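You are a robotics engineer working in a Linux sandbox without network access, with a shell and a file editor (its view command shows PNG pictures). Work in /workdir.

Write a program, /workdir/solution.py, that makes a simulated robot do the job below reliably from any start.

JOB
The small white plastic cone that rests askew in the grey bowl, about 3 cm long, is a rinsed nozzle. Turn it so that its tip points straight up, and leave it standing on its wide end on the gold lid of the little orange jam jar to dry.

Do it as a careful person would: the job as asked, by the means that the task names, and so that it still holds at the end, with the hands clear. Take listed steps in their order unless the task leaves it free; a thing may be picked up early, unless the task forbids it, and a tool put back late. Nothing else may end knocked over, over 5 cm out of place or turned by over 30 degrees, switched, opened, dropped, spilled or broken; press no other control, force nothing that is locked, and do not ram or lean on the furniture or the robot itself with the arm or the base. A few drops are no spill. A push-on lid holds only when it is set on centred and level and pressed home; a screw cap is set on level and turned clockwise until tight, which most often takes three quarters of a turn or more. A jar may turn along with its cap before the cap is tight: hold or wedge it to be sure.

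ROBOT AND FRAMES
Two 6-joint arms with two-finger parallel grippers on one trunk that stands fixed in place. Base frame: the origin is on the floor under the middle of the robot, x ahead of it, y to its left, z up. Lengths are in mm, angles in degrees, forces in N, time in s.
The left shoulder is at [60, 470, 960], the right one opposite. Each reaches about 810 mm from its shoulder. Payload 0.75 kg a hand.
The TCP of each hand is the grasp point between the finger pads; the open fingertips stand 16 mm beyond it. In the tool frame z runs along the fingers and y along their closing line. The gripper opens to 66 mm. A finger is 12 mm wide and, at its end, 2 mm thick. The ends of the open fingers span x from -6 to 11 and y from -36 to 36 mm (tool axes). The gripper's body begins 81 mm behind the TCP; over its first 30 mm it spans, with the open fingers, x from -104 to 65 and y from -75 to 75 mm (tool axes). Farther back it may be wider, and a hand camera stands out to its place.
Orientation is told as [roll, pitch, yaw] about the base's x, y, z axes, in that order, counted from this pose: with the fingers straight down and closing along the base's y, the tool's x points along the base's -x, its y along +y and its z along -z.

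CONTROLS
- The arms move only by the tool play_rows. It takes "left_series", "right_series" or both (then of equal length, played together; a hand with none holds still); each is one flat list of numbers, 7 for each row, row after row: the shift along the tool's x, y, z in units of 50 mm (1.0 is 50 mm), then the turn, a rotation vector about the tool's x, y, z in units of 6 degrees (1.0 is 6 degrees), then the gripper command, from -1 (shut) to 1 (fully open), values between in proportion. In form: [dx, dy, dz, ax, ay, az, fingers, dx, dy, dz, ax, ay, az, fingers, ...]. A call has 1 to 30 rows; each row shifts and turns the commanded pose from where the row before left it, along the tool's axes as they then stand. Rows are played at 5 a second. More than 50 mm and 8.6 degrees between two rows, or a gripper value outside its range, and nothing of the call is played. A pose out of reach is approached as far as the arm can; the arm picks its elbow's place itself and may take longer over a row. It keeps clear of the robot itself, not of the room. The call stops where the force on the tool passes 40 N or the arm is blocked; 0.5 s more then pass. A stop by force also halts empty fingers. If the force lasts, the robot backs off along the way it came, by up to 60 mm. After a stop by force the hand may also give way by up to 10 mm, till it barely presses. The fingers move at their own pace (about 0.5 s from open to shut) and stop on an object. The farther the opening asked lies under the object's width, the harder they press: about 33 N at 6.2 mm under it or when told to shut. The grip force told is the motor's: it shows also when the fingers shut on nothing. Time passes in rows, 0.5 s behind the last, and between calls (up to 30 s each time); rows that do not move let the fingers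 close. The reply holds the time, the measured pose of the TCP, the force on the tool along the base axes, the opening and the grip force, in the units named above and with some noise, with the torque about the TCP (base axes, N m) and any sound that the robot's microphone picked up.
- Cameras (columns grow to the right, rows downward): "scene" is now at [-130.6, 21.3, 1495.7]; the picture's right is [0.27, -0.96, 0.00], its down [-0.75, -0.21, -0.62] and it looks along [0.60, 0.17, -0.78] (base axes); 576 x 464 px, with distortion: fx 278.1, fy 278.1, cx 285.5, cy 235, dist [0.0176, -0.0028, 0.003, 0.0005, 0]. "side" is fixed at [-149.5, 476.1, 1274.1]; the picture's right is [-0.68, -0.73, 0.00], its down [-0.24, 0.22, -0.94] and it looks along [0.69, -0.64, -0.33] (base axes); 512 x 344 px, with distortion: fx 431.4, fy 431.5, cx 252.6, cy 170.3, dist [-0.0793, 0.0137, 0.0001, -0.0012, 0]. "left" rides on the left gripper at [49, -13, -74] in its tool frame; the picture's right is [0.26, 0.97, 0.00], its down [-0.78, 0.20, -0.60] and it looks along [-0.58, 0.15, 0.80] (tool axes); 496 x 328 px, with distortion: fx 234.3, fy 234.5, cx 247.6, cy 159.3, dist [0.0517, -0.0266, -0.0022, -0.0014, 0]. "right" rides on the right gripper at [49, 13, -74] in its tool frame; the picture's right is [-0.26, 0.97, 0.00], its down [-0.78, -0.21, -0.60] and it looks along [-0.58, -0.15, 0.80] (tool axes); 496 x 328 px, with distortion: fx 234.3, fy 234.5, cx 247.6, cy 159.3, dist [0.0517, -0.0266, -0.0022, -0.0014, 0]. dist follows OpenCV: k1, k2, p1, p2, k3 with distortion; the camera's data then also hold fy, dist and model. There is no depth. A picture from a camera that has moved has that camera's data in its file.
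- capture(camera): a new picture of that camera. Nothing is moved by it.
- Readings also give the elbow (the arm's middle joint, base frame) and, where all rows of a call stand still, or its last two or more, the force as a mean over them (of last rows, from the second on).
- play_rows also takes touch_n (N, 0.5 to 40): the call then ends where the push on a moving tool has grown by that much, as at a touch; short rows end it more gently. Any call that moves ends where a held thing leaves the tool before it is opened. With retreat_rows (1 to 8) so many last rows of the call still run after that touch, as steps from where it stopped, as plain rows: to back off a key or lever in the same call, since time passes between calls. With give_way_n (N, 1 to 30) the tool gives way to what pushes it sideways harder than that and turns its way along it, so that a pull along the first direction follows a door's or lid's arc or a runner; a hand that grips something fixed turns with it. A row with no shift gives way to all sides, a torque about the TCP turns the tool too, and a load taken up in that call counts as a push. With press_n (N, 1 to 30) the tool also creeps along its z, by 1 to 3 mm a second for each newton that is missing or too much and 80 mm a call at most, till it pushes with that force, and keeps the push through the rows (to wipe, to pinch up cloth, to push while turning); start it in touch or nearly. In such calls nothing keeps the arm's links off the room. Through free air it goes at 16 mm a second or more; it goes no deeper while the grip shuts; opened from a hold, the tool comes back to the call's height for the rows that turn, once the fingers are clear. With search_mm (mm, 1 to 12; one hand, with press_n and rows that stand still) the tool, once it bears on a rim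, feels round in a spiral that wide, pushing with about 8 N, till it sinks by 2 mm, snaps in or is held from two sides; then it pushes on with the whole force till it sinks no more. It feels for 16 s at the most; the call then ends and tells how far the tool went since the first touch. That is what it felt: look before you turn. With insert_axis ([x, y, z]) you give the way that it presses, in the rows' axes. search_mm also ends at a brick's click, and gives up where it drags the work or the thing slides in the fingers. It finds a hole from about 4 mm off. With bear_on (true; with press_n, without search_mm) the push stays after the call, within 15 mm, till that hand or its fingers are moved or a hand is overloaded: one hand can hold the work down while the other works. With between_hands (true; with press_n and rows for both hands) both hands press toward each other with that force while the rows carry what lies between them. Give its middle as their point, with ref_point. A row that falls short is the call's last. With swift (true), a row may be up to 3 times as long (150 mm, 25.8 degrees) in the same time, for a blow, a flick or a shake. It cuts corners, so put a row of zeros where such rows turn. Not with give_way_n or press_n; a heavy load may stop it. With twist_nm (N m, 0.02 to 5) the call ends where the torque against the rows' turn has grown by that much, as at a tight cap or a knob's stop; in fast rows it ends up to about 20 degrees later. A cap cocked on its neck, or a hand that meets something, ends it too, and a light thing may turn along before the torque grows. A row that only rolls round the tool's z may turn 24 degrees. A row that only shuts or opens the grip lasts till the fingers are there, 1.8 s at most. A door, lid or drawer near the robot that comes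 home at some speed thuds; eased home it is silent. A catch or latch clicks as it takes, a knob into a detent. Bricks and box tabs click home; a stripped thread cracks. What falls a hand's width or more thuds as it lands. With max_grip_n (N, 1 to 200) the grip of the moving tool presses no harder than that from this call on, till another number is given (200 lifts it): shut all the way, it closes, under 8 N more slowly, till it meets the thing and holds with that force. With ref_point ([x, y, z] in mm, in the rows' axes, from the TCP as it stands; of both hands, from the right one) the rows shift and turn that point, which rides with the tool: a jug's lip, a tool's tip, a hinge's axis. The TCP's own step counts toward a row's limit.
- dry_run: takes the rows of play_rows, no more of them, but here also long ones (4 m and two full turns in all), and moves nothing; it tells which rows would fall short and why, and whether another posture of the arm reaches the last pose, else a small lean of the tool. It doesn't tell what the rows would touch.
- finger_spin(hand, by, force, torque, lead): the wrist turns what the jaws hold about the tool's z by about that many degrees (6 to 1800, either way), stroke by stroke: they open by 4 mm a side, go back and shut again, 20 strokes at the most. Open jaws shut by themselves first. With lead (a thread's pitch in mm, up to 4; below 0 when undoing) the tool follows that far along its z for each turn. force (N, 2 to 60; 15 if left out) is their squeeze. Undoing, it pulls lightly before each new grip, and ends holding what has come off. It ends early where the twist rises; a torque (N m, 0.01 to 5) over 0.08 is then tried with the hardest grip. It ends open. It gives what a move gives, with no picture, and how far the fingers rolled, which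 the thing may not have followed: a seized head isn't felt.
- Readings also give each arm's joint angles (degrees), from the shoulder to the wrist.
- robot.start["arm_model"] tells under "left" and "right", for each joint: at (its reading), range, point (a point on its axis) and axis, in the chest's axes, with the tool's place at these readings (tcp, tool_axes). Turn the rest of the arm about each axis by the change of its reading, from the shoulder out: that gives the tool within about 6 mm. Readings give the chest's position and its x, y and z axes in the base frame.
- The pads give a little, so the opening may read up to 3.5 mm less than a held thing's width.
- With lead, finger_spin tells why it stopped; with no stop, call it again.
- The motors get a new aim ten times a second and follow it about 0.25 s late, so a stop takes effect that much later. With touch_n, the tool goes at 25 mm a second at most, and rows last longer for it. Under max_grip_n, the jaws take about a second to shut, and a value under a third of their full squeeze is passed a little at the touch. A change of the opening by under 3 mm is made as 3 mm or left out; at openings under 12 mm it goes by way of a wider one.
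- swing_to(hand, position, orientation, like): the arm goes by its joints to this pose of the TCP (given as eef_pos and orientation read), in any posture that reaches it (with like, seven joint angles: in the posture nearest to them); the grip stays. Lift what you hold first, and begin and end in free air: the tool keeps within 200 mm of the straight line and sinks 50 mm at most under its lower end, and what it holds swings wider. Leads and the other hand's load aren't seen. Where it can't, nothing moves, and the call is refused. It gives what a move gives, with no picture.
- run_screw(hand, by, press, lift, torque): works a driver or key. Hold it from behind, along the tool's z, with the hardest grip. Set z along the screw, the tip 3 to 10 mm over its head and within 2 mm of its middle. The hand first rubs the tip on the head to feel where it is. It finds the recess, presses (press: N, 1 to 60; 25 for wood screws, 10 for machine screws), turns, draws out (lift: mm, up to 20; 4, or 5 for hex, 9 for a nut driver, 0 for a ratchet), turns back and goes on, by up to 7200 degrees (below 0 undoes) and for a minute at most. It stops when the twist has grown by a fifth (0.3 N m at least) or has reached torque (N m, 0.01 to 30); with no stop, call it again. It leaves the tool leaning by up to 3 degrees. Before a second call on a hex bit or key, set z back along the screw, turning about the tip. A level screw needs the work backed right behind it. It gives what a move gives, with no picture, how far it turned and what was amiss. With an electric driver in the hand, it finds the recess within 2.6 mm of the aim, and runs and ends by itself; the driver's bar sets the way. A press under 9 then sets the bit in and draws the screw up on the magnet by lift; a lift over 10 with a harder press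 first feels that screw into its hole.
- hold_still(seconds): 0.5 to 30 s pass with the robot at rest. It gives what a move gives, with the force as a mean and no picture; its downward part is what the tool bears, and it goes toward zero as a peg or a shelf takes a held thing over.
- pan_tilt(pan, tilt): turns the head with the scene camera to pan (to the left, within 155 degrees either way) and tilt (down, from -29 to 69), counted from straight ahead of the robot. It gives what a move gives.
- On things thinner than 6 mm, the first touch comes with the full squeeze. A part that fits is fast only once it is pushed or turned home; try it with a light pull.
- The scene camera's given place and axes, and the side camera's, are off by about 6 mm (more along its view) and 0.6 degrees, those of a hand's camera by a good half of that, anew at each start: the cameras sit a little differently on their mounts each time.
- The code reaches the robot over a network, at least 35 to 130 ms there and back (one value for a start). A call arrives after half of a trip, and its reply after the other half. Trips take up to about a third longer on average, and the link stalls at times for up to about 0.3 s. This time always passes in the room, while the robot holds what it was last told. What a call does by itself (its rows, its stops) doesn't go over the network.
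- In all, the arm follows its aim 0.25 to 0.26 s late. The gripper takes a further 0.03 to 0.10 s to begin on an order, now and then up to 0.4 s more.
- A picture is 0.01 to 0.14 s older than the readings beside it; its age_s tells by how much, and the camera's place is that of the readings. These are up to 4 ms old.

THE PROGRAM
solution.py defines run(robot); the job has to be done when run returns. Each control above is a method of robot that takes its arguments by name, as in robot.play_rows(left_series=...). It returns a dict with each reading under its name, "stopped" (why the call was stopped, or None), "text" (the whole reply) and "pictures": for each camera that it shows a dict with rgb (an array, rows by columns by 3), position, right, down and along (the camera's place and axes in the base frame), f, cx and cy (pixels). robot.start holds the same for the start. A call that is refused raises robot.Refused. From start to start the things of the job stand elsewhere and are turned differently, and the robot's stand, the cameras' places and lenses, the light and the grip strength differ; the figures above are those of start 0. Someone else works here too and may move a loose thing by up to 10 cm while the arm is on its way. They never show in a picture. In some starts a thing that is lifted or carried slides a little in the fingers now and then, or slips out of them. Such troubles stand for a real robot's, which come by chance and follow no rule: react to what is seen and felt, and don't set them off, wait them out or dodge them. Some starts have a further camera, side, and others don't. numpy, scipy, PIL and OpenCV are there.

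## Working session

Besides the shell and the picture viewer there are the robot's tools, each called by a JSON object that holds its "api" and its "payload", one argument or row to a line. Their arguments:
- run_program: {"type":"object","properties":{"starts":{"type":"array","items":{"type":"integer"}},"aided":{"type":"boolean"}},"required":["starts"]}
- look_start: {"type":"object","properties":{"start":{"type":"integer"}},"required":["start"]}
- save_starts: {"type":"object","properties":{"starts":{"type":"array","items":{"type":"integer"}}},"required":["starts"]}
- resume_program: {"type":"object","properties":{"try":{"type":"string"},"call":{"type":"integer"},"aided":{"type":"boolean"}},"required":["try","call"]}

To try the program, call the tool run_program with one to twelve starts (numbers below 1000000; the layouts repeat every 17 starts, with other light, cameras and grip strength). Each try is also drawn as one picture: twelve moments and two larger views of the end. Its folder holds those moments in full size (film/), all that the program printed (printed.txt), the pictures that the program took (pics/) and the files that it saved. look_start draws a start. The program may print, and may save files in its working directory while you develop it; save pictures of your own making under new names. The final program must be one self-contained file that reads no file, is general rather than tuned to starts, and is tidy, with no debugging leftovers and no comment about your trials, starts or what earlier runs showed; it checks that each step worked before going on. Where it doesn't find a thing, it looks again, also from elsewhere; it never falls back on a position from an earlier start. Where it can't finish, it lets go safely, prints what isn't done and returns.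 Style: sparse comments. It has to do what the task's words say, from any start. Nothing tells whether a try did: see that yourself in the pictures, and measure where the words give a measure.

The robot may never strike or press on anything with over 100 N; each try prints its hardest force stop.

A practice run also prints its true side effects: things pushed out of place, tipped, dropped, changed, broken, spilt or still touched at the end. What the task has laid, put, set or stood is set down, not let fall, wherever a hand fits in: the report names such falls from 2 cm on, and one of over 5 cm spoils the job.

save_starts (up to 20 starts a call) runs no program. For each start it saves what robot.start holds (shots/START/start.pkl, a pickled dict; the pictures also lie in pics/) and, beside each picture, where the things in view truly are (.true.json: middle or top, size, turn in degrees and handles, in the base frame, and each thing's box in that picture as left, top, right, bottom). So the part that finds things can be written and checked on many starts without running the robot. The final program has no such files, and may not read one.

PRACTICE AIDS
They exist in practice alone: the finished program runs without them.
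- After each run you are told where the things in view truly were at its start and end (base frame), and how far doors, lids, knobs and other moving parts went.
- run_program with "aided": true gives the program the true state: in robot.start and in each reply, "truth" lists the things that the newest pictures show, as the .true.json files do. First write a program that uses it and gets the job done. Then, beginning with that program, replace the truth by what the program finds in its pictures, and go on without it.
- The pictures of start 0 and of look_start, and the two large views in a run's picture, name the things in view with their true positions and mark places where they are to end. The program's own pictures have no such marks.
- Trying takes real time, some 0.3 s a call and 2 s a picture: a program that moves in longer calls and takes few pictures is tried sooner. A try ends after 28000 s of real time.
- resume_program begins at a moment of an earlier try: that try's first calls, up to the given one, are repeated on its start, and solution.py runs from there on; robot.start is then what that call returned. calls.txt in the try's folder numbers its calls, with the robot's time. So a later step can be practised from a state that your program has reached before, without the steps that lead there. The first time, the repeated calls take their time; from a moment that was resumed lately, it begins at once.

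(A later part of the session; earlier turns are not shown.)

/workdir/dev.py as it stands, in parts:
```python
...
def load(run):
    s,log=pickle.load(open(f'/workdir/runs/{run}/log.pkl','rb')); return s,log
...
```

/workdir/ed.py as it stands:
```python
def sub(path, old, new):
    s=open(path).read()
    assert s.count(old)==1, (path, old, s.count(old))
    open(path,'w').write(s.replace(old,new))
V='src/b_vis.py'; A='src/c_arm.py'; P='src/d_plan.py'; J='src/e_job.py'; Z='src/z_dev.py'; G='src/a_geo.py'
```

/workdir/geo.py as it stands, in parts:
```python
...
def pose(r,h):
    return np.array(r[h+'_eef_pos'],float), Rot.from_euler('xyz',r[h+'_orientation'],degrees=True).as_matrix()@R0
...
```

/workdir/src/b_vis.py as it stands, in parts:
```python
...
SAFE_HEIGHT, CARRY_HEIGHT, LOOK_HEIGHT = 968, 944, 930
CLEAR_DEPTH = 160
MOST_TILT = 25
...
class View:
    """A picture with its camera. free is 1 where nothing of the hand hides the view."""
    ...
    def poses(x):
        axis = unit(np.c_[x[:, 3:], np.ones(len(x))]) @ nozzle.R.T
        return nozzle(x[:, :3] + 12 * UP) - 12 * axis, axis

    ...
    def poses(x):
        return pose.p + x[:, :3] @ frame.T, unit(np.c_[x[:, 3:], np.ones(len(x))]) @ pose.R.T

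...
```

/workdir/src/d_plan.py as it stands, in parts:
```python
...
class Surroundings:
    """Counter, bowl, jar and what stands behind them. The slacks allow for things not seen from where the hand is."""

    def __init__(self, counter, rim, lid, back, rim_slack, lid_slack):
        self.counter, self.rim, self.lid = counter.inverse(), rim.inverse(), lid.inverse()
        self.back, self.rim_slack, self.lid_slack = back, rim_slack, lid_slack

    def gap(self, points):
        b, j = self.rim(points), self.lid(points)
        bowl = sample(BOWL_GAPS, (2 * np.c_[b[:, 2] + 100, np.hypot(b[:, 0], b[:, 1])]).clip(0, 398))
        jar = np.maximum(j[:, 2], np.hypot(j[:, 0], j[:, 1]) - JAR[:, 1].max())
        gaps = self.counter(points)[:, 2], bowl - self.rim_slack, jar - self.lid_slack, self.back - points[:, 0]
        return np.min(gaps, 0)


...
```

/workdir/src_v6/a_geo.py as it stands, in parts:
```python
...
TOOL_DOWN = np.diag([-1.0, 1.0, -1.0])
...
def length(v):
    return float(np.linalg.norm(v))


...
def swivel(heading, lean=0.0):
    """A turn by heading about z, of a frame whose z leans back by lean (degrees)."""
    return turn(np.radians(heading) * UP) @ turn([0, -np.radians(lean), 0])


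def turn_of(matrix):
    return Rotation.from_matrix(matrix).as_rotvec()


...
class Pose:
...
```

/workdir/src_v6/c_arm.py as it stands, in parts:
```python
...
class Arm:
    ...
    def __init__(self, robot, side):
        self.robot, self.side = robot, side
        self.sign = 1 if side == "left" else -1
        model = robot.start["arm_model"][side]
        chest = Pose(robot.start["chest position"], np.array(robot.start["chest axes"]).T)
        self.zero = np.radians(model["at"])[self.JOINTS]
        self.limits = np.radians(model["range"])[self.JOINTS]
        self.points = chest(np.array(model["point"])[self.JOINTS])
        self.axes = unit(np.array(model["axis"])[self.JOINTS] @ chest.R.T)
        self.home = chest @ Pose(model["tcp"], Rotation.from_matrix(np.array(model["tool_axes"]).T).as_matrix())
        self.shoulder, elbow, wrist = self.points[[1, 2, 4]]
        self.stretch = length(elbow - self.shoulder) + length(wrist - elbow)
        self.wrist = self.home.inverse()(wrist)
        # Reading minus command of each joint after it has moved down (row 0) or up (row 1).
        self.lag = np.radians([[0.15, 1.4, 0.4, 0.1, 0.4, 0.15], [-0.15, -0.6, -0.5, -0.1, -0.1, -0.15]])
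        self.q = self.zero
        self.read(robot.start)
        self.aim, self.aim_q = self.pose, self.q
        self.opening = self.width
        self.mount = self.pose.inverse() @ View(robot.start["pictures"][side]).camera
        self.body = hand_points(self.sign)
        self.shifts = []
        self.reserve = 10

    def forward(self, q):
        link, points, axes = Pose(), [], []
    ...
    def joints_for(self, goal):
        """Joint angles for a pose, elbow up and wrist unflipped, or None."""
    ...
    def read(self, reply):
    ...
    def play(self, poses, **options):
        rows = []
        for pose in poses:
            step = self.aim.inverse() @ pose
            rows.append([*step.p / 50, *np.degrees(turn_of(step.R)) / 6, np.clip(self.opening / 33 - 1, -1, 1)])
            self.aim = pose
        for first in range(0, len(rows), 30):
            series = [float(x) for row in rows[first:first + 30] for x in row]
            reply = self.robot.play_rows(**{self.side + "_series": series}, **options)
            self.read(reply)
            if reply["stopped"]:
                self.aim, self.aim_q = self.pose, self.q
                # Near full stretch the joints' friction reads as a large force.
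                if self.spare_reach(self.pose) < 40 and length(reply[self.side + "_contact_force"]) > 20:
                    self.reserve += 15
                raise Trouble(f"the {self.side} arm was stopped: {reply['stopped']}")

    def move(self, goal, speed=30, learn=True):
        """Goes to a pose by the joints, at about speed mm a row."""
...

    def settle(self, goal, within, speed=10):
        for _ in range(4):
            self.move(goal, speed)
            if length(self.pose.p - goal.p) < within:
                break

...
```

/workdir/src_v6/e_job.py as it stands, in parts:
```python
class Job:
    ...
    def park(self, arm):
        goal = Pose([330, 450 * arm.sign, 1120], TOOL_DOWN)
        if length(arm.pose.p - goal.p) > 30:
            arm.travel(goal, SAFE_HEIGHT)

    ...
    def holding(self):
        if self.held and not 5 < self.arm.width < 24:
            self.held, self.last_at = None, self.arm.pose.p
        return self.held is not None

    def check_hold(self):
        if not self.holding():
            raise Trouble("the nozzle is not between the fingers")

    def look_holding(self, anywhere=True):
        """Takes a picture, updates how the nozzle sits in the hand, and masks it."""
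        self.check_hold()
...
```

```bash
cd /workdir && python - <<'E'
from dev import *
import os
s=pickle.load(open('shots/136/start.pkl','rb'))
def ray(v,u):
    K=np.array([[v.focal[0],0,v.centre[0]],[0,v.focal[1],v.centre[1]],[0,0,1]])
    x=cv2.undistortPoints(np.array([[u]],float),K,v.dist)[0,0]
    return v.camera.R@np.r_[x,1]
def hit(v,u,ax,val):
    d=ray(v,u); return v.camera.p+d*(val-v.camera.p[ax])/d[ax]
L=View(s['pictures']['left']); S=View(s['pictures']['scene'])
print('foot',hit(L,(523/3,41/3),2,0),hit(L,(610/3,61/3),2,0))
print('other counter corner',hit(L,(447/3,235/3),2,850), hit(L,(476/3,980/3),2,850))
c=hit(S,((1003-780)/3,520/3+100),2,850); print('counter corner',c,hit(S,((1180-780)/3,180/3+100),2,850))
for u in((780,460),(1088,668)): print('wall end edge',hit(S,((u[0]-780)/3,u[1]/3+100),1,c[1]))
print()
for n in sorted(map(int,os.listdir('shots'))):
    t=pickle.load(open(f'shots/{n}/start.pkl','rb'))
    print(n,n%17,np.round(t['left_eef_pos']),np.round(t['left_orientation']),np.round(t['right_eef_pos']),np.round(t['chest position']))
E
```

```text
foot [340.7 528.1   0. ] [332.6 646.6   0. ]
other counter corner [286.5 694.  850. ] [1117.8  739.7  850. ]
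counter corner [339.7 577.9 850. ] [940.2 579.  850. ]
wall end edge [ 266.2  577.9 1050.9]
wall end edge [269.1 577.9 648.6]

0 0 [ 301.  188. 1081.] [0. 0. 0.] [ 268. -112. 1088.] [  0.   0. 960.]
1 1 [ 404.  399. 1110.] [ 0.  0. -0.] [ 287.  -44. 1083.] [  0.   0. 960.]
2 2 [ 330.  258. 1084.] [ 0.  1. -0.] [ 289.  -24. 1058.] [  0.  -0. 960.]
3 3 [ 287.   42. 1058.] [1. 0. 0.] [ 407. -365. 1095.] [ -0.   0. 960.]
4 4 [ 289.   30. 1059.] [1. 0. 0.] [ 340. -289. 1085.] [  0.   0. 960.]
5 5 [ 285.   56. 1059.] [ 1.  0. -0.] [ 356. -273. 1081.] [ -0.  -0. 960.]
6 6 [ 258.  134. 1111.] [ 1.  0. -0.] [ 278.  -86. 1060.] [ -0.   0. 960.]
7 7 [ 270.  107. 1060.] [1. 0. 0.] [ 300. -189. 1110.] [ -0.  -0. 960.]
8 8 [ 353.  285. 1118.] [0. 0. 0.] [ 284.  -61. 1059.] [ -0.   0. 960.]
9 9 [ 382.  365. 1061.] [ 0.  1. -0.] [ 290.  -20. 1058.] [  0.   0. 960.]
10 10 [ 420.  307. 1060.] [ 0.  1. -0.] [ 291.   -1. 1058.] [  0.   0. 960.]
11 11 [ 309.  358. 1146.] [ 0.  0. -0.] [ 395. -470. 1036.] [  0.   0. 960.]
12 12 [ 396.  470. 1078.] [0. 1. 0.] [ 332. -320. 1082.] [ -0.  -0. 960.]
13 13 [ 288.   39. 1059.] [ 1.  0. -0.] [ 363. -269. 1101.] [  0.   0. 960.]
14 14 [ 396.  470. 1109.] [-0.  0. -0.] [ 343. -465. 1112.] [  0.   0. 960.]
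15 15 [ 434.  351. 1060.] [ 0.  1. -0.] [ 290.  -10. 1058.] [ -0.  -0. 960.]
16 16 [ 388.  350. 1099.] [ 0.  1. -0.] [ 282.  -68. 1060.] [ -0.   0. 960.]
136 0 [ 208.  801. 1081.] [0. 0. 0.] [ 276.  -91. 1060.] [ -0.   0. 960.]
1020 0 [ 318.  157. 1060.] [1. 0. 0.] [ 278.  -84. 1059.] [  0.  -0. 960.]
1028 8 [ 350.  288. 1111.] [0. 0. 0.] [ 280.  -79. 1100.] [  0.  -0. 960.]
1032 12 [ 289.   24. 1079.] [1. 0. 0.] [ 327. -299. 1131.] [ -0.  -0. 960.]
1037 0 [ 310.  172. 1105.] [1. 0. 0.] [ 278.  -86. 1060.] [  0.   0. 960.]
1045 8 [ 353.  226. 1061.] [ 0.  0. -0.] [ 280.  -77. 1059.] [ -0.  -0. 960.]
1049 12 [ 395.  470. 1056.] [0. 1. 0.] [ 379. -362. 1061.] [ -0.  -0. 960.]
1054 0 [ 208.  800. 1058.] [-0.  0.  0.] [ 281.  -73. 1097.] [  0.   0. 960.]
1062 8 [ 356.  221. 1060.] [0. 0. 0.] [ 288.  -36. 1059.] [  0.  -0. 960.]
1066 12 [ 289.   23. 1080.] [1. 0. 0.] [ 414. -382. 1060.] [  0.   0. 960.]
1071 0 [ 210.  801. 1059.] [ 0.  0. -0.] [ 283.  -66. 1059.] [ -0.  -0. 960.]
1079 8 [ 297.  194. 1108.] [0. 0. 0.] [ 288.  -37. 1059.] [  0.  -0. 960.]
1083 12 [ 395.  470. 1036.] [-0.  1.  0.] [ 284. -308. 1190.] [ -0.   0. 960.]
1088 0 [ 306.  180. 1117.] [1. 0. 0.] [ 277.  -87. 1089.] [ -0.   0. 960.]
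1096 8 [ 352.  227. 1060.] [0. 0. 0.] [ 288.  -36. 1059.] [ -0.  -0. 960.]
1100 12 [ 289.   29. 1059.] [ 1.  0. -0.] [ 283. -213. 1128.] [ -0.  -0. 960.]
1105 0 [ 323.  146. 1060.] [1. 0. 0.] [ 281.  -73. 1059.] [ -0.  -0. 960.]
1113 8 [ 395.  265. 1060.] [ 0.  0. -0.] [ 285.  -55. 1059.] [  0.   0. 960.]
1117 12 [ 291.   -1. 1063.] [-0. -0. -0.] [ 369. -385. 1130.] [  0.   0. 960.]
1122 0 [ 355.  221. 1060.] [1. 1. 0.] [ 275.  -94. 1060.] [  0.   0. 960.]
1139 0 [ 357.  218. 1060.] [ 1.  1. -0.] [ 280.  -75. 1089.] [ -0.  -0. 960.]
```

```bash
cd /workdir && cp -r src src_v7 && python - <<'E'
from ed import *
import glob
for f in glob.glob('src/*.py'):
    if 'CLEAR_DEPTH = 160' in open(f).read(): sub(f,'CLEAR_DEPTH = 160','CLEAR_DEPTH, CLEAR_SIDE = 160, 560')
sub(A,'''        self.reserve = 10
''','''        self.reserve = 10
        self.stops = 0
''')
sub(A,'''            if reply["stopped"]:
''','''            self.stops = self.stops + 1 if reply["stopped"] else 0
            if reply["stopped"]:
''')
sub(A,'''    def settle(self, goal, within, speed=10):
''','''    def come_round(self):
        """Brings a hand that is out to the side to the front. It folds in first, as a wall may stand between."""
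        out = self.pose(self.wrist) - self.shoulder
        heading = self.sign * np.degrees(np.arctan2(out[1], out[0]))
        folded = Pose([100, 0, 150], swivel(-90 * self.sign) @ TOOL_DOWN)
        if heading > 45:
            for waist in (max(heading, min(heading + 25, 90)), 0):
                self.move(Pose(self.shoulder, swivel(self.sign * waist)) @ folded, 20, learn=False)

    def settle(self, goal, within, speed=10):
''')
sub(J,'''        goal = Pose([330, 450 * arm.sign, 1120], TOOL_DOWN)
''','''        goal = Pose([330, 450 * arm.sign, 1120], TOOL_DOWN)
        arm.come_round()
''')
sub(J,'''                self.holding()
        return False
''','''                self.holding()
                if any(arm.stops > 2 for arm in self.arms):
                    break
        return False
''')
sub(P,'''        gaps = self.counter(points)[:, 2], bowl - self.rim_slack, jar - self.lid_slack, self.back - points[:, 0]
        return np.min(gaps, 0)
''','''        walls = np.minimum(self.back - points[:, 0], CLEAR_SIDE - np.abs(points[:, 1]))
        return np.min([self.counter(points)[:, 2], bowl - self.rim_slack, jar - self.lid_slack, walls], 0)
''')
sub(P,'Counter, bowl, jar and what stands behind them. The slacks allow for things not seen from where the hand is.','Counter, bowl, jar and what stands about them. The slacks allow for things not seen from where the hand is.')
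E
python final.py; cat > t36.py <<'E'
from dev import *
s=pickle.load(open('shots/136/start.pkl','rb'))
class R: start=s
job=Job(R); arm=job.arms[0]
def wallgap(P,x0=268,y0=578,y1=695):
    return np.hypot(np.maximum(x0-P[:,0],0),np.maximum(np.maximum(y0-P[:,1],P[:,1]-y1),0)).min()
def fake(poses,**k):
    g=min(wallgap(p(arm.body[0])) for p in poses)
    prev=arm.aim; m=0;a=0
    for p in poses:
        m=max(m,length(p.p-prev.p)); a=max(a,np.degrees(length(turn_of(p.R@prev.R.T)))); prev=p
    arm.aim=arm.pose=poses[-1]; arm.q=arm.joints_for(poses[-1])
    print(len(poses),'rows gap %.0f step %.0f %.1f'%(g,m,a),arm.pose.p,np.degrees(arm.q))
arm.play=fake
job.park(arm)
E
python t36.py
```

```text
1261 lines
25 rows gap 25 step 19 0.8 [  60.1  565.1 1110. ] [-90.1 -49.  117.9   0.  110.3 -90.1]
33 rows gap 53 step 7 3.9 [ 163.6  470.  1111. ] [  0.2 -47.  117.   -0.2 109.8 -89.8]
23 rows gap 38 step 10 5.7 [ 334.   448.6 1119.2] [  4.3 -15.2  94.8   0.1 100.2   4.3]
```

```bash
cd /workdir && python - <<'E'
from ed import *
sub(A,'for waist in (max(heading, min(heading + 25, 90)), 0):','for waist in (max(heading, 90), 0):')
E
python final.py && cp solution.py solution_final_v3.py && python t36.py
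```

```text
1261 lines
25 rows gap 25 step 19 0.8 [  60.1  565.1 1110. ] [-90.1 -49.  117.9   0.  110.3 -90.1]
33 rows gap 53 step 7 3.9 [ 163.6  470.  1111. ] [  0.2 -47.  117.   -0.2 109.8 -89.8]
23 rows gap 38 step 10 5.7 [ 334.   448.6 1119.2] [  4.3 -15.2  94.8   0.1 100.2   4.3]
```

{"api": "run_program", "payload": {
  "starts": [136,1054,1071]
}}

```text
start 136: the program ran to its end; ended at 151 s after 70 calls; force stops 0; side effects: none; picture: runs/022_start136/film.png
truly, at the start (base frame, mm): sealant nozzle middle [466.0, 174.0, 873.0], turned 179.0 degrees; apricot jam jar middle [447.0, -78.0, 872.0], turned -70.0 degrees; bowl middle [460.0, 199.0, 880.0], turned 180.0 degrees; dish cloth middle [370.0, 1101.0, 852.0], its own corners [[259.0, 1184.0, 851.0], [287.0, 991.0, 851.0], [480.0, 1021.0, 851.0], [450.0, 1209.0, 851.0]], 100% lying open; timer dial middle [570.0, 960.0, 883.0], turned to 0.0 degrees (shut 0.0, open 300.0)
truly, at the end (base frame, mm): sealant nozzle middle [443.0, -77.0, 907.0], turned 79.0 degrees; apricot jam jar middle [445.0, -78.0, 872.0], turned -71.0 degrees; front ring key middle [466.0, -468.0, 856.0], slid to -0.0 (shut 0.0, open 2.0); back ring key middle [466.0, -413.0, 856.0], slid to -0.0 (shut 0.0, open 2.0); hob minus key middle [466.0, -523.0, 856.0], slid to -0.0 (shut 0.0, open 2.0); hob plus key middle [466.0, -578.0, 856.0], slid to -0.0 (shut 0.0, open 2.0); bowl middle [460.0, 199.0, 880.0], turned 180.0 degrees
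truly, parts that move: timer dial turns from 0 (shut) to 300 (open) degrees: 0 at the start, 0 to 0 on the way, 0 at the end; tap spout turns from -28 (shut) to 28 (open) degrees: 0 at the start, 0 to 0 on the way, 0 at the end; front ring key slides from 0 (shut) to 2 (open) mm: -0 at the start, -0 to -0 on the way, -0 at the end; back ring key slides from 0 (shut) to 2 (open) mm: -0 at the start, -0 to -0 on the way, -0 at the end; hob minus key slides from 0 (shut) to 2 (open) mm: -0 at the start, -0 to -0 on the way, -0 at the end; hob power key slides from 0 (shut) to 2 (open) mm: -0 at the start, -0 to -0 on the way, -0 at the end; hob plus key slides from 0 (shut) to 2 (open) mm: -0 at the start, -0 to -0 on the way, -0 at the end; cutlery drawer slides from 0 (shut) to 350 (open) mm: 0 at the start, 0 to 0 on the way, 0 at the end
Setback: the nozzle has moved.
The nozzle stands on the lid.

start 1054: the program ran to its end; ended at 113 s after 50 calls; force stops 0; side effects: none; picture: runs/022_start1054/film.png
truly, at the start (base frame, mm): sealant nozzle middle [466.0, 174.0, 873.0], turned 179.0 degrees; apricot jam jar middle [447.0, -78.0, 872.0], turned -70.0 degrees; bowl middle [460.0, 199.0, 880.0], turned -180.0 degrees; dish cloth middle [369.0, 1101.0, 852.0], its own corners [[259.0, 1184.0, 851.0], [286.0, 991.0, 851.0], [480.0, 1021.0, 851.0], [449.0, 1209.0, 851.0]], 100% lying open; hob power key middle [466.0, -358.0, 856.0], slid to -0.0 (shut 0.0, open 2.0); timer dial middle [570.0, 960.0, 883.0], turned to 0.0 degrees (shut 0.0, open 300.0); kitchen timer middle [570.0, 960.0, 863.0], turned -90.0 degrees
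truly, at the end (base frame, mm): sealant nozzle middle [444.0, -76.0, 907.0], turned 28.0 degrees; apricot jam jar middle [447.0, -78.0, 872.0], turned -70.0 degrees; front ring key middle [466.0, -468.0, 856.0], slid to -0.0 (shut 0.0, open 2.0); back ring key middle [466.0, -413.0, 856.0], slid to -0.0 (shut 0.0, open 2.0); hob minus key middle [466.0, -523.0, 856.0], slid to -0.0 (shut 0.0, open 2.0); hob power key middle [466.0, -358.0, 856.0], slid to -0.0 (shut 0.0, open 2.0); hob plus key middle [466.0, -578.0, 856.0], slid to -0.0 (shut 0.0, open 2.0); bowl middle [460.0, 199.0, 880.0], turned -180.0 degrees
truly, parts that move: hob power key slides from 0 (shut) to 2 (open) mm: -0 at the start, -0 to -0 on the way, -0 at the end; timer dial turns from 0 (shut) to 300 (open) degrees: 0 at the start, 0 to 0 on the way, 0 at the end; front ring key slides from 0 (shut) to 2 (open) mm: -0 at the start, -0 to -0 on the way, -0 at the end; back ring key slides from 0 (shut) to 2 (open) mm: -0 at the start, -0 to -0 on the way, -0 at the end; hob minus key slides from 0 (shut) to 2 (open) mm: -0 at the start, -0 to -0 on the way, -0 at the end; hob plus key slides from 0 (shut) to 2 (open) mm: -0 at the start, -0 to -0 on the way, -0 at the end; tap spout turns from -28 (shut) to 28 (open) degrees: 0 at the start, 0 to 0 on the way, 0 at the end; cutlery drawer slides from 0 (shut) to 350 (open) mm: 0 at the start, 0 to 0 on the way, 0 at the end
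The nozzle stands on the lid.

start 1071: the program ran to its end; ended at 116 s after 54 calls; force stops 0; side effects: none; picture: runs/022_start1071/film.png
truly, at the start (base frame, mm): sealant nozzle middle [466.0, 174.0, 873.0], turned 179.0 degrees; apricot jam jar middle [447.0, -78.0, 872.0], turned -70.0 degrees; bowl middle [460.0, 199.0, 880.0], turned 180.0 degrees; hob power key middle [466.0, -358.0, 856.0], slid to -0.0 (shut 0.0, open 2.0); dish cloth middle [370.0, 1101.0, 852.0], its own corners [[259.0, 1184.0, 851.0], [287.0, 991.0, 851.0], [480.0, 1021.0, 851.0], [450.0, 1209.0, 851.0]], 100% lying open; timer dial middle [570.0, 960.0, 883.0], turned to 0.0 degrees (shut 0.0, open 300.0); back ring key middle [466.0, -413.0, 856.0], slid to -0.0 (shut 0.0, open 2.0); kitchen timer middle [570.0, 960.0, 863.0], turned -90.0 degrees
truly, at the end (base frame, mm): sealant nozzle middle [447.0, -76.0, 907.0], turned 36.0 degrees; apricot jam jar middle [447.0, -78.0, 872.0], turned -70.0 degrees; front ring key middle [466.0, -468.0, 856.0], slid to -0.0 (shut 0.0, open 2.0); back ring key middle [466.0, -413.0, 856.0], slid to -0.0 (shut 0.0, open 2.0); hob minus key middle [466.0, -523.0, 856.0], slid to -0.0 (shut 0.0, open 2.0); hob power key middle [466.0, -358.0, 856.0], slid to -0.0 (shut 0.0, open 2.0); hob plus key middle [466.0, -578.0, 856.0], slid to -0.0 (shut 0.0, open 2.0); bowl middle [460.0, 199.0, 880.0], turned 180.0 degrees
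truly, parts that move: hob power key slides from 0 (shut) to 2 (open) mm: -0 at the start, -0 to -0 on the way, -0 at the end; timer dial turns from 0 (shut) to 300 (open) degrees: 0 at the start, 0 to 0 on the way, 0 at the end; back ring key slides from 0 (shut) to 2 (open) mm: -0 at the start, -0 to -0 on the way, -0 at the end; front ring key slides from 0 (shut) to 2 (open) mm: -0 at the start, -0 to -0 on the way, -0 at the end; hob minus key slides from 0 (shut) to 2 (open) mm: -0 at the start, -0 to -0 on the way, -0 at the end; hob plus key slides from 0 (shut) to 2 (open) mm: -0 at the start, -0 to -0 on the way, -0 at the end; tap spout turns from -28 (shut) to 28 (open) degrees: 0 at the start, 0 to 0 on the way, 0 at the end; cutlery drawer slides from 0 (shut) to 350 (open) mm: 0 at the start, 0 to 0 on the way, 0 at the end
The nozzle stands on the lid.
```

{"api": "save_starts", "payload": {
  "starts": [2000,2001,2002,2003,2004,2005,2007,2008,2009,2010,2011,2012,2013,2014,2015,2016,2017,2018,2019,2020]
}}

```text
shots/2000: start.pkl, pics/000_scene.true.json, pics/000_right.true.json, pics/000_left.true.json, pics/000_side.true.json
shots/2001: start.pkl, pics/000_scene.true.json, pics/000_right.true.json, pics/000_left.true.json, pics/000_side.true.json
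shots/2002: start.pkl, pics/000_scene.true.json, pics/000_right.true.json, pics/000_left.true.json, pics/000_side.true.json
shots/2003: start.pkl, pics/000_scene.true.json, pics/000_right.true.json, pics/000_left.true.json, pics/000_side.true.json
shots/2004: start.pkl, pics/000_scene.true.json, pics/000_right.true.json, pics/000_left.true.json, pics/000_side.true.json
shots/2005: start.pkl, pics/000_scene.true.json, pics/000_right.true.json, pics/000_left.true.json, pics/000_side.true.json
shots/2007: start.pkl, pics/000_scene.true.json, pics/000_right.true.json, pics/000_left.true.json, pics/000_side.true.json
shots/2008: start.pkl, pics/000_scene.true.json, pics/000_right.true.json, pics/000_left.true.json, pics/000_side.true.json
shots/2009: start.pkl, pics/000_scene.true.json, pics/000_right.true.json, pics/000_left.true.json, pics/000_side.true.json
shots/2010: start.pkl, pics/000_scene.true.json, pics/000_right.true.json, pics/000_left.true.json, pics/000_side.true.json
shots/2011: start.pkl, pics/000_scene.true.json, pics/000_right.true.json, pics/000_left.true.json, pics/000_side.true.json
shots/2012: start.pkl, pics/000_scene.true.json, pics/000_right.true.json, pics/000_left.true.json, pics/000_side.true.json
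shots/2013: start.pkl, pics/000_scene.true.json, pics/000_right.true.json, pics/000_left.true.json, pics/000_side.true.json
shots/2014: start.pkl, pics/000_scene.true.json, pics/000_right.true.json, pics/000_left.true.json, pics/000_side.true.json
shots/2015: start.pkl, pics/000_scene.true.json, pics/000_right.true.json, pics/000_left.true.json, pics/000_side.true.json
shots/2016: start.pkl, pics/000_scene.true.json, pics/000_right.true.json, pics/000_left.true.json, pics/000_side.true.json
shots/2017: start.pkl, pics/000_scene.true.json, pics/000_right.true.json, pics/000_left.true.json, pics/000_side.true.json
shots/2018: start.pkl, pics/000_scene.true.json, pics/000_right.true.json, pics/000_left.true.json, pics/000_side.true.json
shots/2019: start.pkl, pics/000_scene.true.json, pics/000_right.true.json, pics/000_left.true.json, pics/000_side.true.json
shots/2020: start.pkl, pics/000_scene.true.json, pics/000_right.true.json, pics/000_left.true.json, pics/000_side.true.json
```

{"api": "save_starts", "payload": {
  "starts": [2021,2022,2024,2025,2026,2027,2028,2029,2030,2031,2032,2033,2034,2035,2036,2037,2038,2039,2041,2042]
}}

```text
shots/2021: start.pkl, pics/000_scene.true.json, pics/000_right.true.json, pics/000_left.true.json, pics/000_side.true.json
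shots/2022: start.pkl, pics/000_scene.true.json, pics/000_right.true.json, pics/000_left.true.json, pics/000_side.true.json
shots/2024: start.pkl, pics/000_scene.true.json, pics/000_right.true.json, pics/000_left.true.json, pics/000_side.true.json
shots/2025: start.pkl, pics/000_scene.true.json, pics/000_right.true.json, pics/000_left.true.json, pics/000_side.true.json
shots/2026: start.pkl, pics/000_scene.true.json, pics/000_right.true.json, pics/000_left.true.json, pics/000_side.true.json
shots/2027: start.pkl, pics/000_scene.true.json, pics/000_right.true.json, pics/000_left.true.json, pics/000_side.true.json
shots/2028: start.pkl, pics/000_scene.true.json, pics/000_right.true.json, pics/000_left.true.json, pics/000_side.true.json
shots/2029: start.pkl, pics/000_scene.true.json, pics/000_right.true.json, pics/000_left.true.json, pics/000_side.true.json
shots/2030: start.pkl, pics/000_scene.true.json, pics/000_right.true.json, pics/000_left.true.json, pics/000_side.true.json
shots/2031: start.pkl, pics/000_scene.true.json, pics/000_right.true.json, pics/000_left.true.json, pics/000_side.true.json
shots/2032: start.pkl, pics/000_scene.true.json, pics/000_right.true.json, pics/000_left.true.json, pics/000_side.true.json
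shots/2033: start.pkl, pics/000_scene.true.json, pics/000_right.true.json, pics/000_left.true.json, pics/000_side.true.json
shots/2034: start.pkl, pics/000_scene.true.json, pics/000_right.true.json, pics/000_left.true.json, pics/000_side.true.json
shots/2035: start.pkl, pics/000_scene.true.json, pics/000_right.true.json, pics/000_left.true.json, pics/000_side.true.json
shots/2036: start.pkl, pics/000_scene.true.json, pics/000_right.true.json, pics/000_left.true.json, pics/000_side.true.json
shots/2037: start.pkl, pics/000_scene.true.json, pics/000_right.true.json, pics/000_left.true.json, pics/000_side.true.json
shots/2038: start.pkl, pics/000_scene.true.json, pics/000_right.true.json, pics/000_left.true.json, pics/000_side.true.json
shots/2039: start.pkl, pics/000_scene.true.json, pics/000_right.true.json, pics/000_left.true.json, pics/000_side.true.json
shots/2041: start.pkl, pics/000_scene.true.json, pics/000_right.true.json, pics/000_left.true.json, pics/000_side.true.json
shots/2042: start.pkl, pics/000_scene.true.json, pics/000_right.true.json, pics/000_left.true.json, pics/000_side.true.json
```

{"api": "save_starts", "payload": {
  "starts": [2043,2044,2045,2046,2047,2048,2049,2050,2051,2052,2053,2054,2055,2056,2058,2059,2060,2061,2062,2063]
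}}

```text
shots/2043: start.pkl, pics/000_scene.true.json, pics/000_right.true.json, pics/000_left.true.json, pics/000_side.true.json
shots/2044: start.pkl, pics/000_scene.true.json, pics/000_right.true.json, pics/000_left.true.json, pics/000_side.true.json
shots/2045: start.pkl, pics/000_scene.true.json, pics/000_right.true.json, pics/000_left.true.json, pics/000_side.true.json
shots/2046: start.pkl, pics/000_scene.true.json, pics/000_right.true.json, pics/000_left.true.json, pics/000_side.true.json
shots/2047: start.pkl, pics/000_scene.true.json, pics/000_right.true.json, pics/000_left.true.json, pics/000_side.true.json
shots/2048: start.pkl, pics/000_scene.true.json, pics/000_right.true.json, pics/000_left.true.json, pics/000_side.true.json
shots/2049: start.pkl, pics/000_scene.true.json, pics/000_right.true.json, pics/000_left.true.json, pics/000_side.true.json
shots/2050: start.pkl, pics/000_scene.true.json, pics/000_right.true.json, pics/000_left.true.json, pics/000_side.true.json
shots/2051: start.pkl, pics/000_scene.true.json, pics/000_right.true.json, pics/000_left.true.json, pics/000_side.true.json
shots/2052: start.pkl, pics/000_scene.true.json, pics/000_right.true.json, pics/000_left.true.json, pics/000_side.true.json
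shots/2053: start.pkl, pics/000_scene.true.json, pics/000_right.true.json, pics/000_left.true.json, pics/000_side.true.json
shots/2054: start.pkl, pics/000_scene.true.json, pics/000_right.true.json, pics/000_left.true.json, pics/000_side.true.json
shots/2055: start.pkl, pics/000_scene.true.json, pics/000_right.true.json, pics/000_left.true.json, pics/000_side.true.json
shots/2056: start.pkl, pics/000_scene.true.json, pics/000_right.true.json, pics/000_left.true.json, pics/000_side.true.json
shots/2058: start.pkl, pics/000_scene.true.json, pics/000_right.true.json, pics/000_left.true.json, pics/000_side.true.json
shots/2059: start.pkl, pics/000_scene.true.json, pics/000_right.true.json, pics/000_left.true.json, pics/000_side.true.json
shots/2060: start.pkl, pics/000_scene.true.json, pics/000_right.true.json, pics/000_left.true.json, pics/000_side.true.json
shots/2061: start.pkl, pics/000_scene.true.json, pics/000_right.true.json, pics/000_left.true.json, pics/000_side.true.json
shots/2062: start.pkl, pics/000_scene.true.json, pics/000_right.true.json, pics/000_left.true.json, pics/000_side.true.json
shots/2063: start.pkl, pics/000_scene.true.json, pics/000_right.true.json, pics/000_left.true.json, pics/000_side.true.json
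```

```bash
cd /workdir && cat > t37.py <<'E'
from dev import *
import os
H={'left':[],'right':[]}; odd=[]
for n in sorted(map(int,os.listdir('shots'))):
    s=pickle.load(open(f'shots/{n}/start.pkl','rb'))
    for side,sg in(('left',1),('right',-1)):
        p=np.array(s[side+'_eef_pos']); h=sg*np.degrees(np.arctan2(p[1]-470*sg,p[0]-60)); o=np.abs(s[side+'_orientation']).max(); q=s[side+'_joint angles']
        H[side].append([h,np.hypot(p[1]-470*sg,p[0]-60),p[2],o,s[side+'_gripper_width'],q[4],q[5]])
        if h>3 or o>4 or abs(q[4])>5: odd.append((n,n%17,side,p.round().tolist()))
    if set(s['pictures'])-{'scene','left','right','side'} or not {'scene','left','right'}<=set(s['pictures']): print(n,list(s['pictures']))
    H.setdefault('head',[]).append(s['head pan, tilt'])
for k,v in H.items(): print(k,len(v),np.min(v,0),np.max(v,0))
print(odd)
E
python t37.py
```

```text
left 98 [ -63.9  241.8 1035.5    0.1   65.9   -0.2   85.4] [  65.9  524.6 1175.3    0.9   66.1    0.2  117.8]
right 98 [ -63.9  270.  1036.2    0.3   65.9   -0.2   85.3] [   0.1  524.5 1189.6    0.9   66.1    0.1  118.1]
head 98 [-37.4  33.7] [28.1 61.4]
[(136, 0, 'left', [208.0, 801.0, 1081.0]), (1054, 0, 'left', [208.0, 800.0, 1058.0]), (1071, 0, 'left', [210.0, 801.0, 1059.0])]
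```

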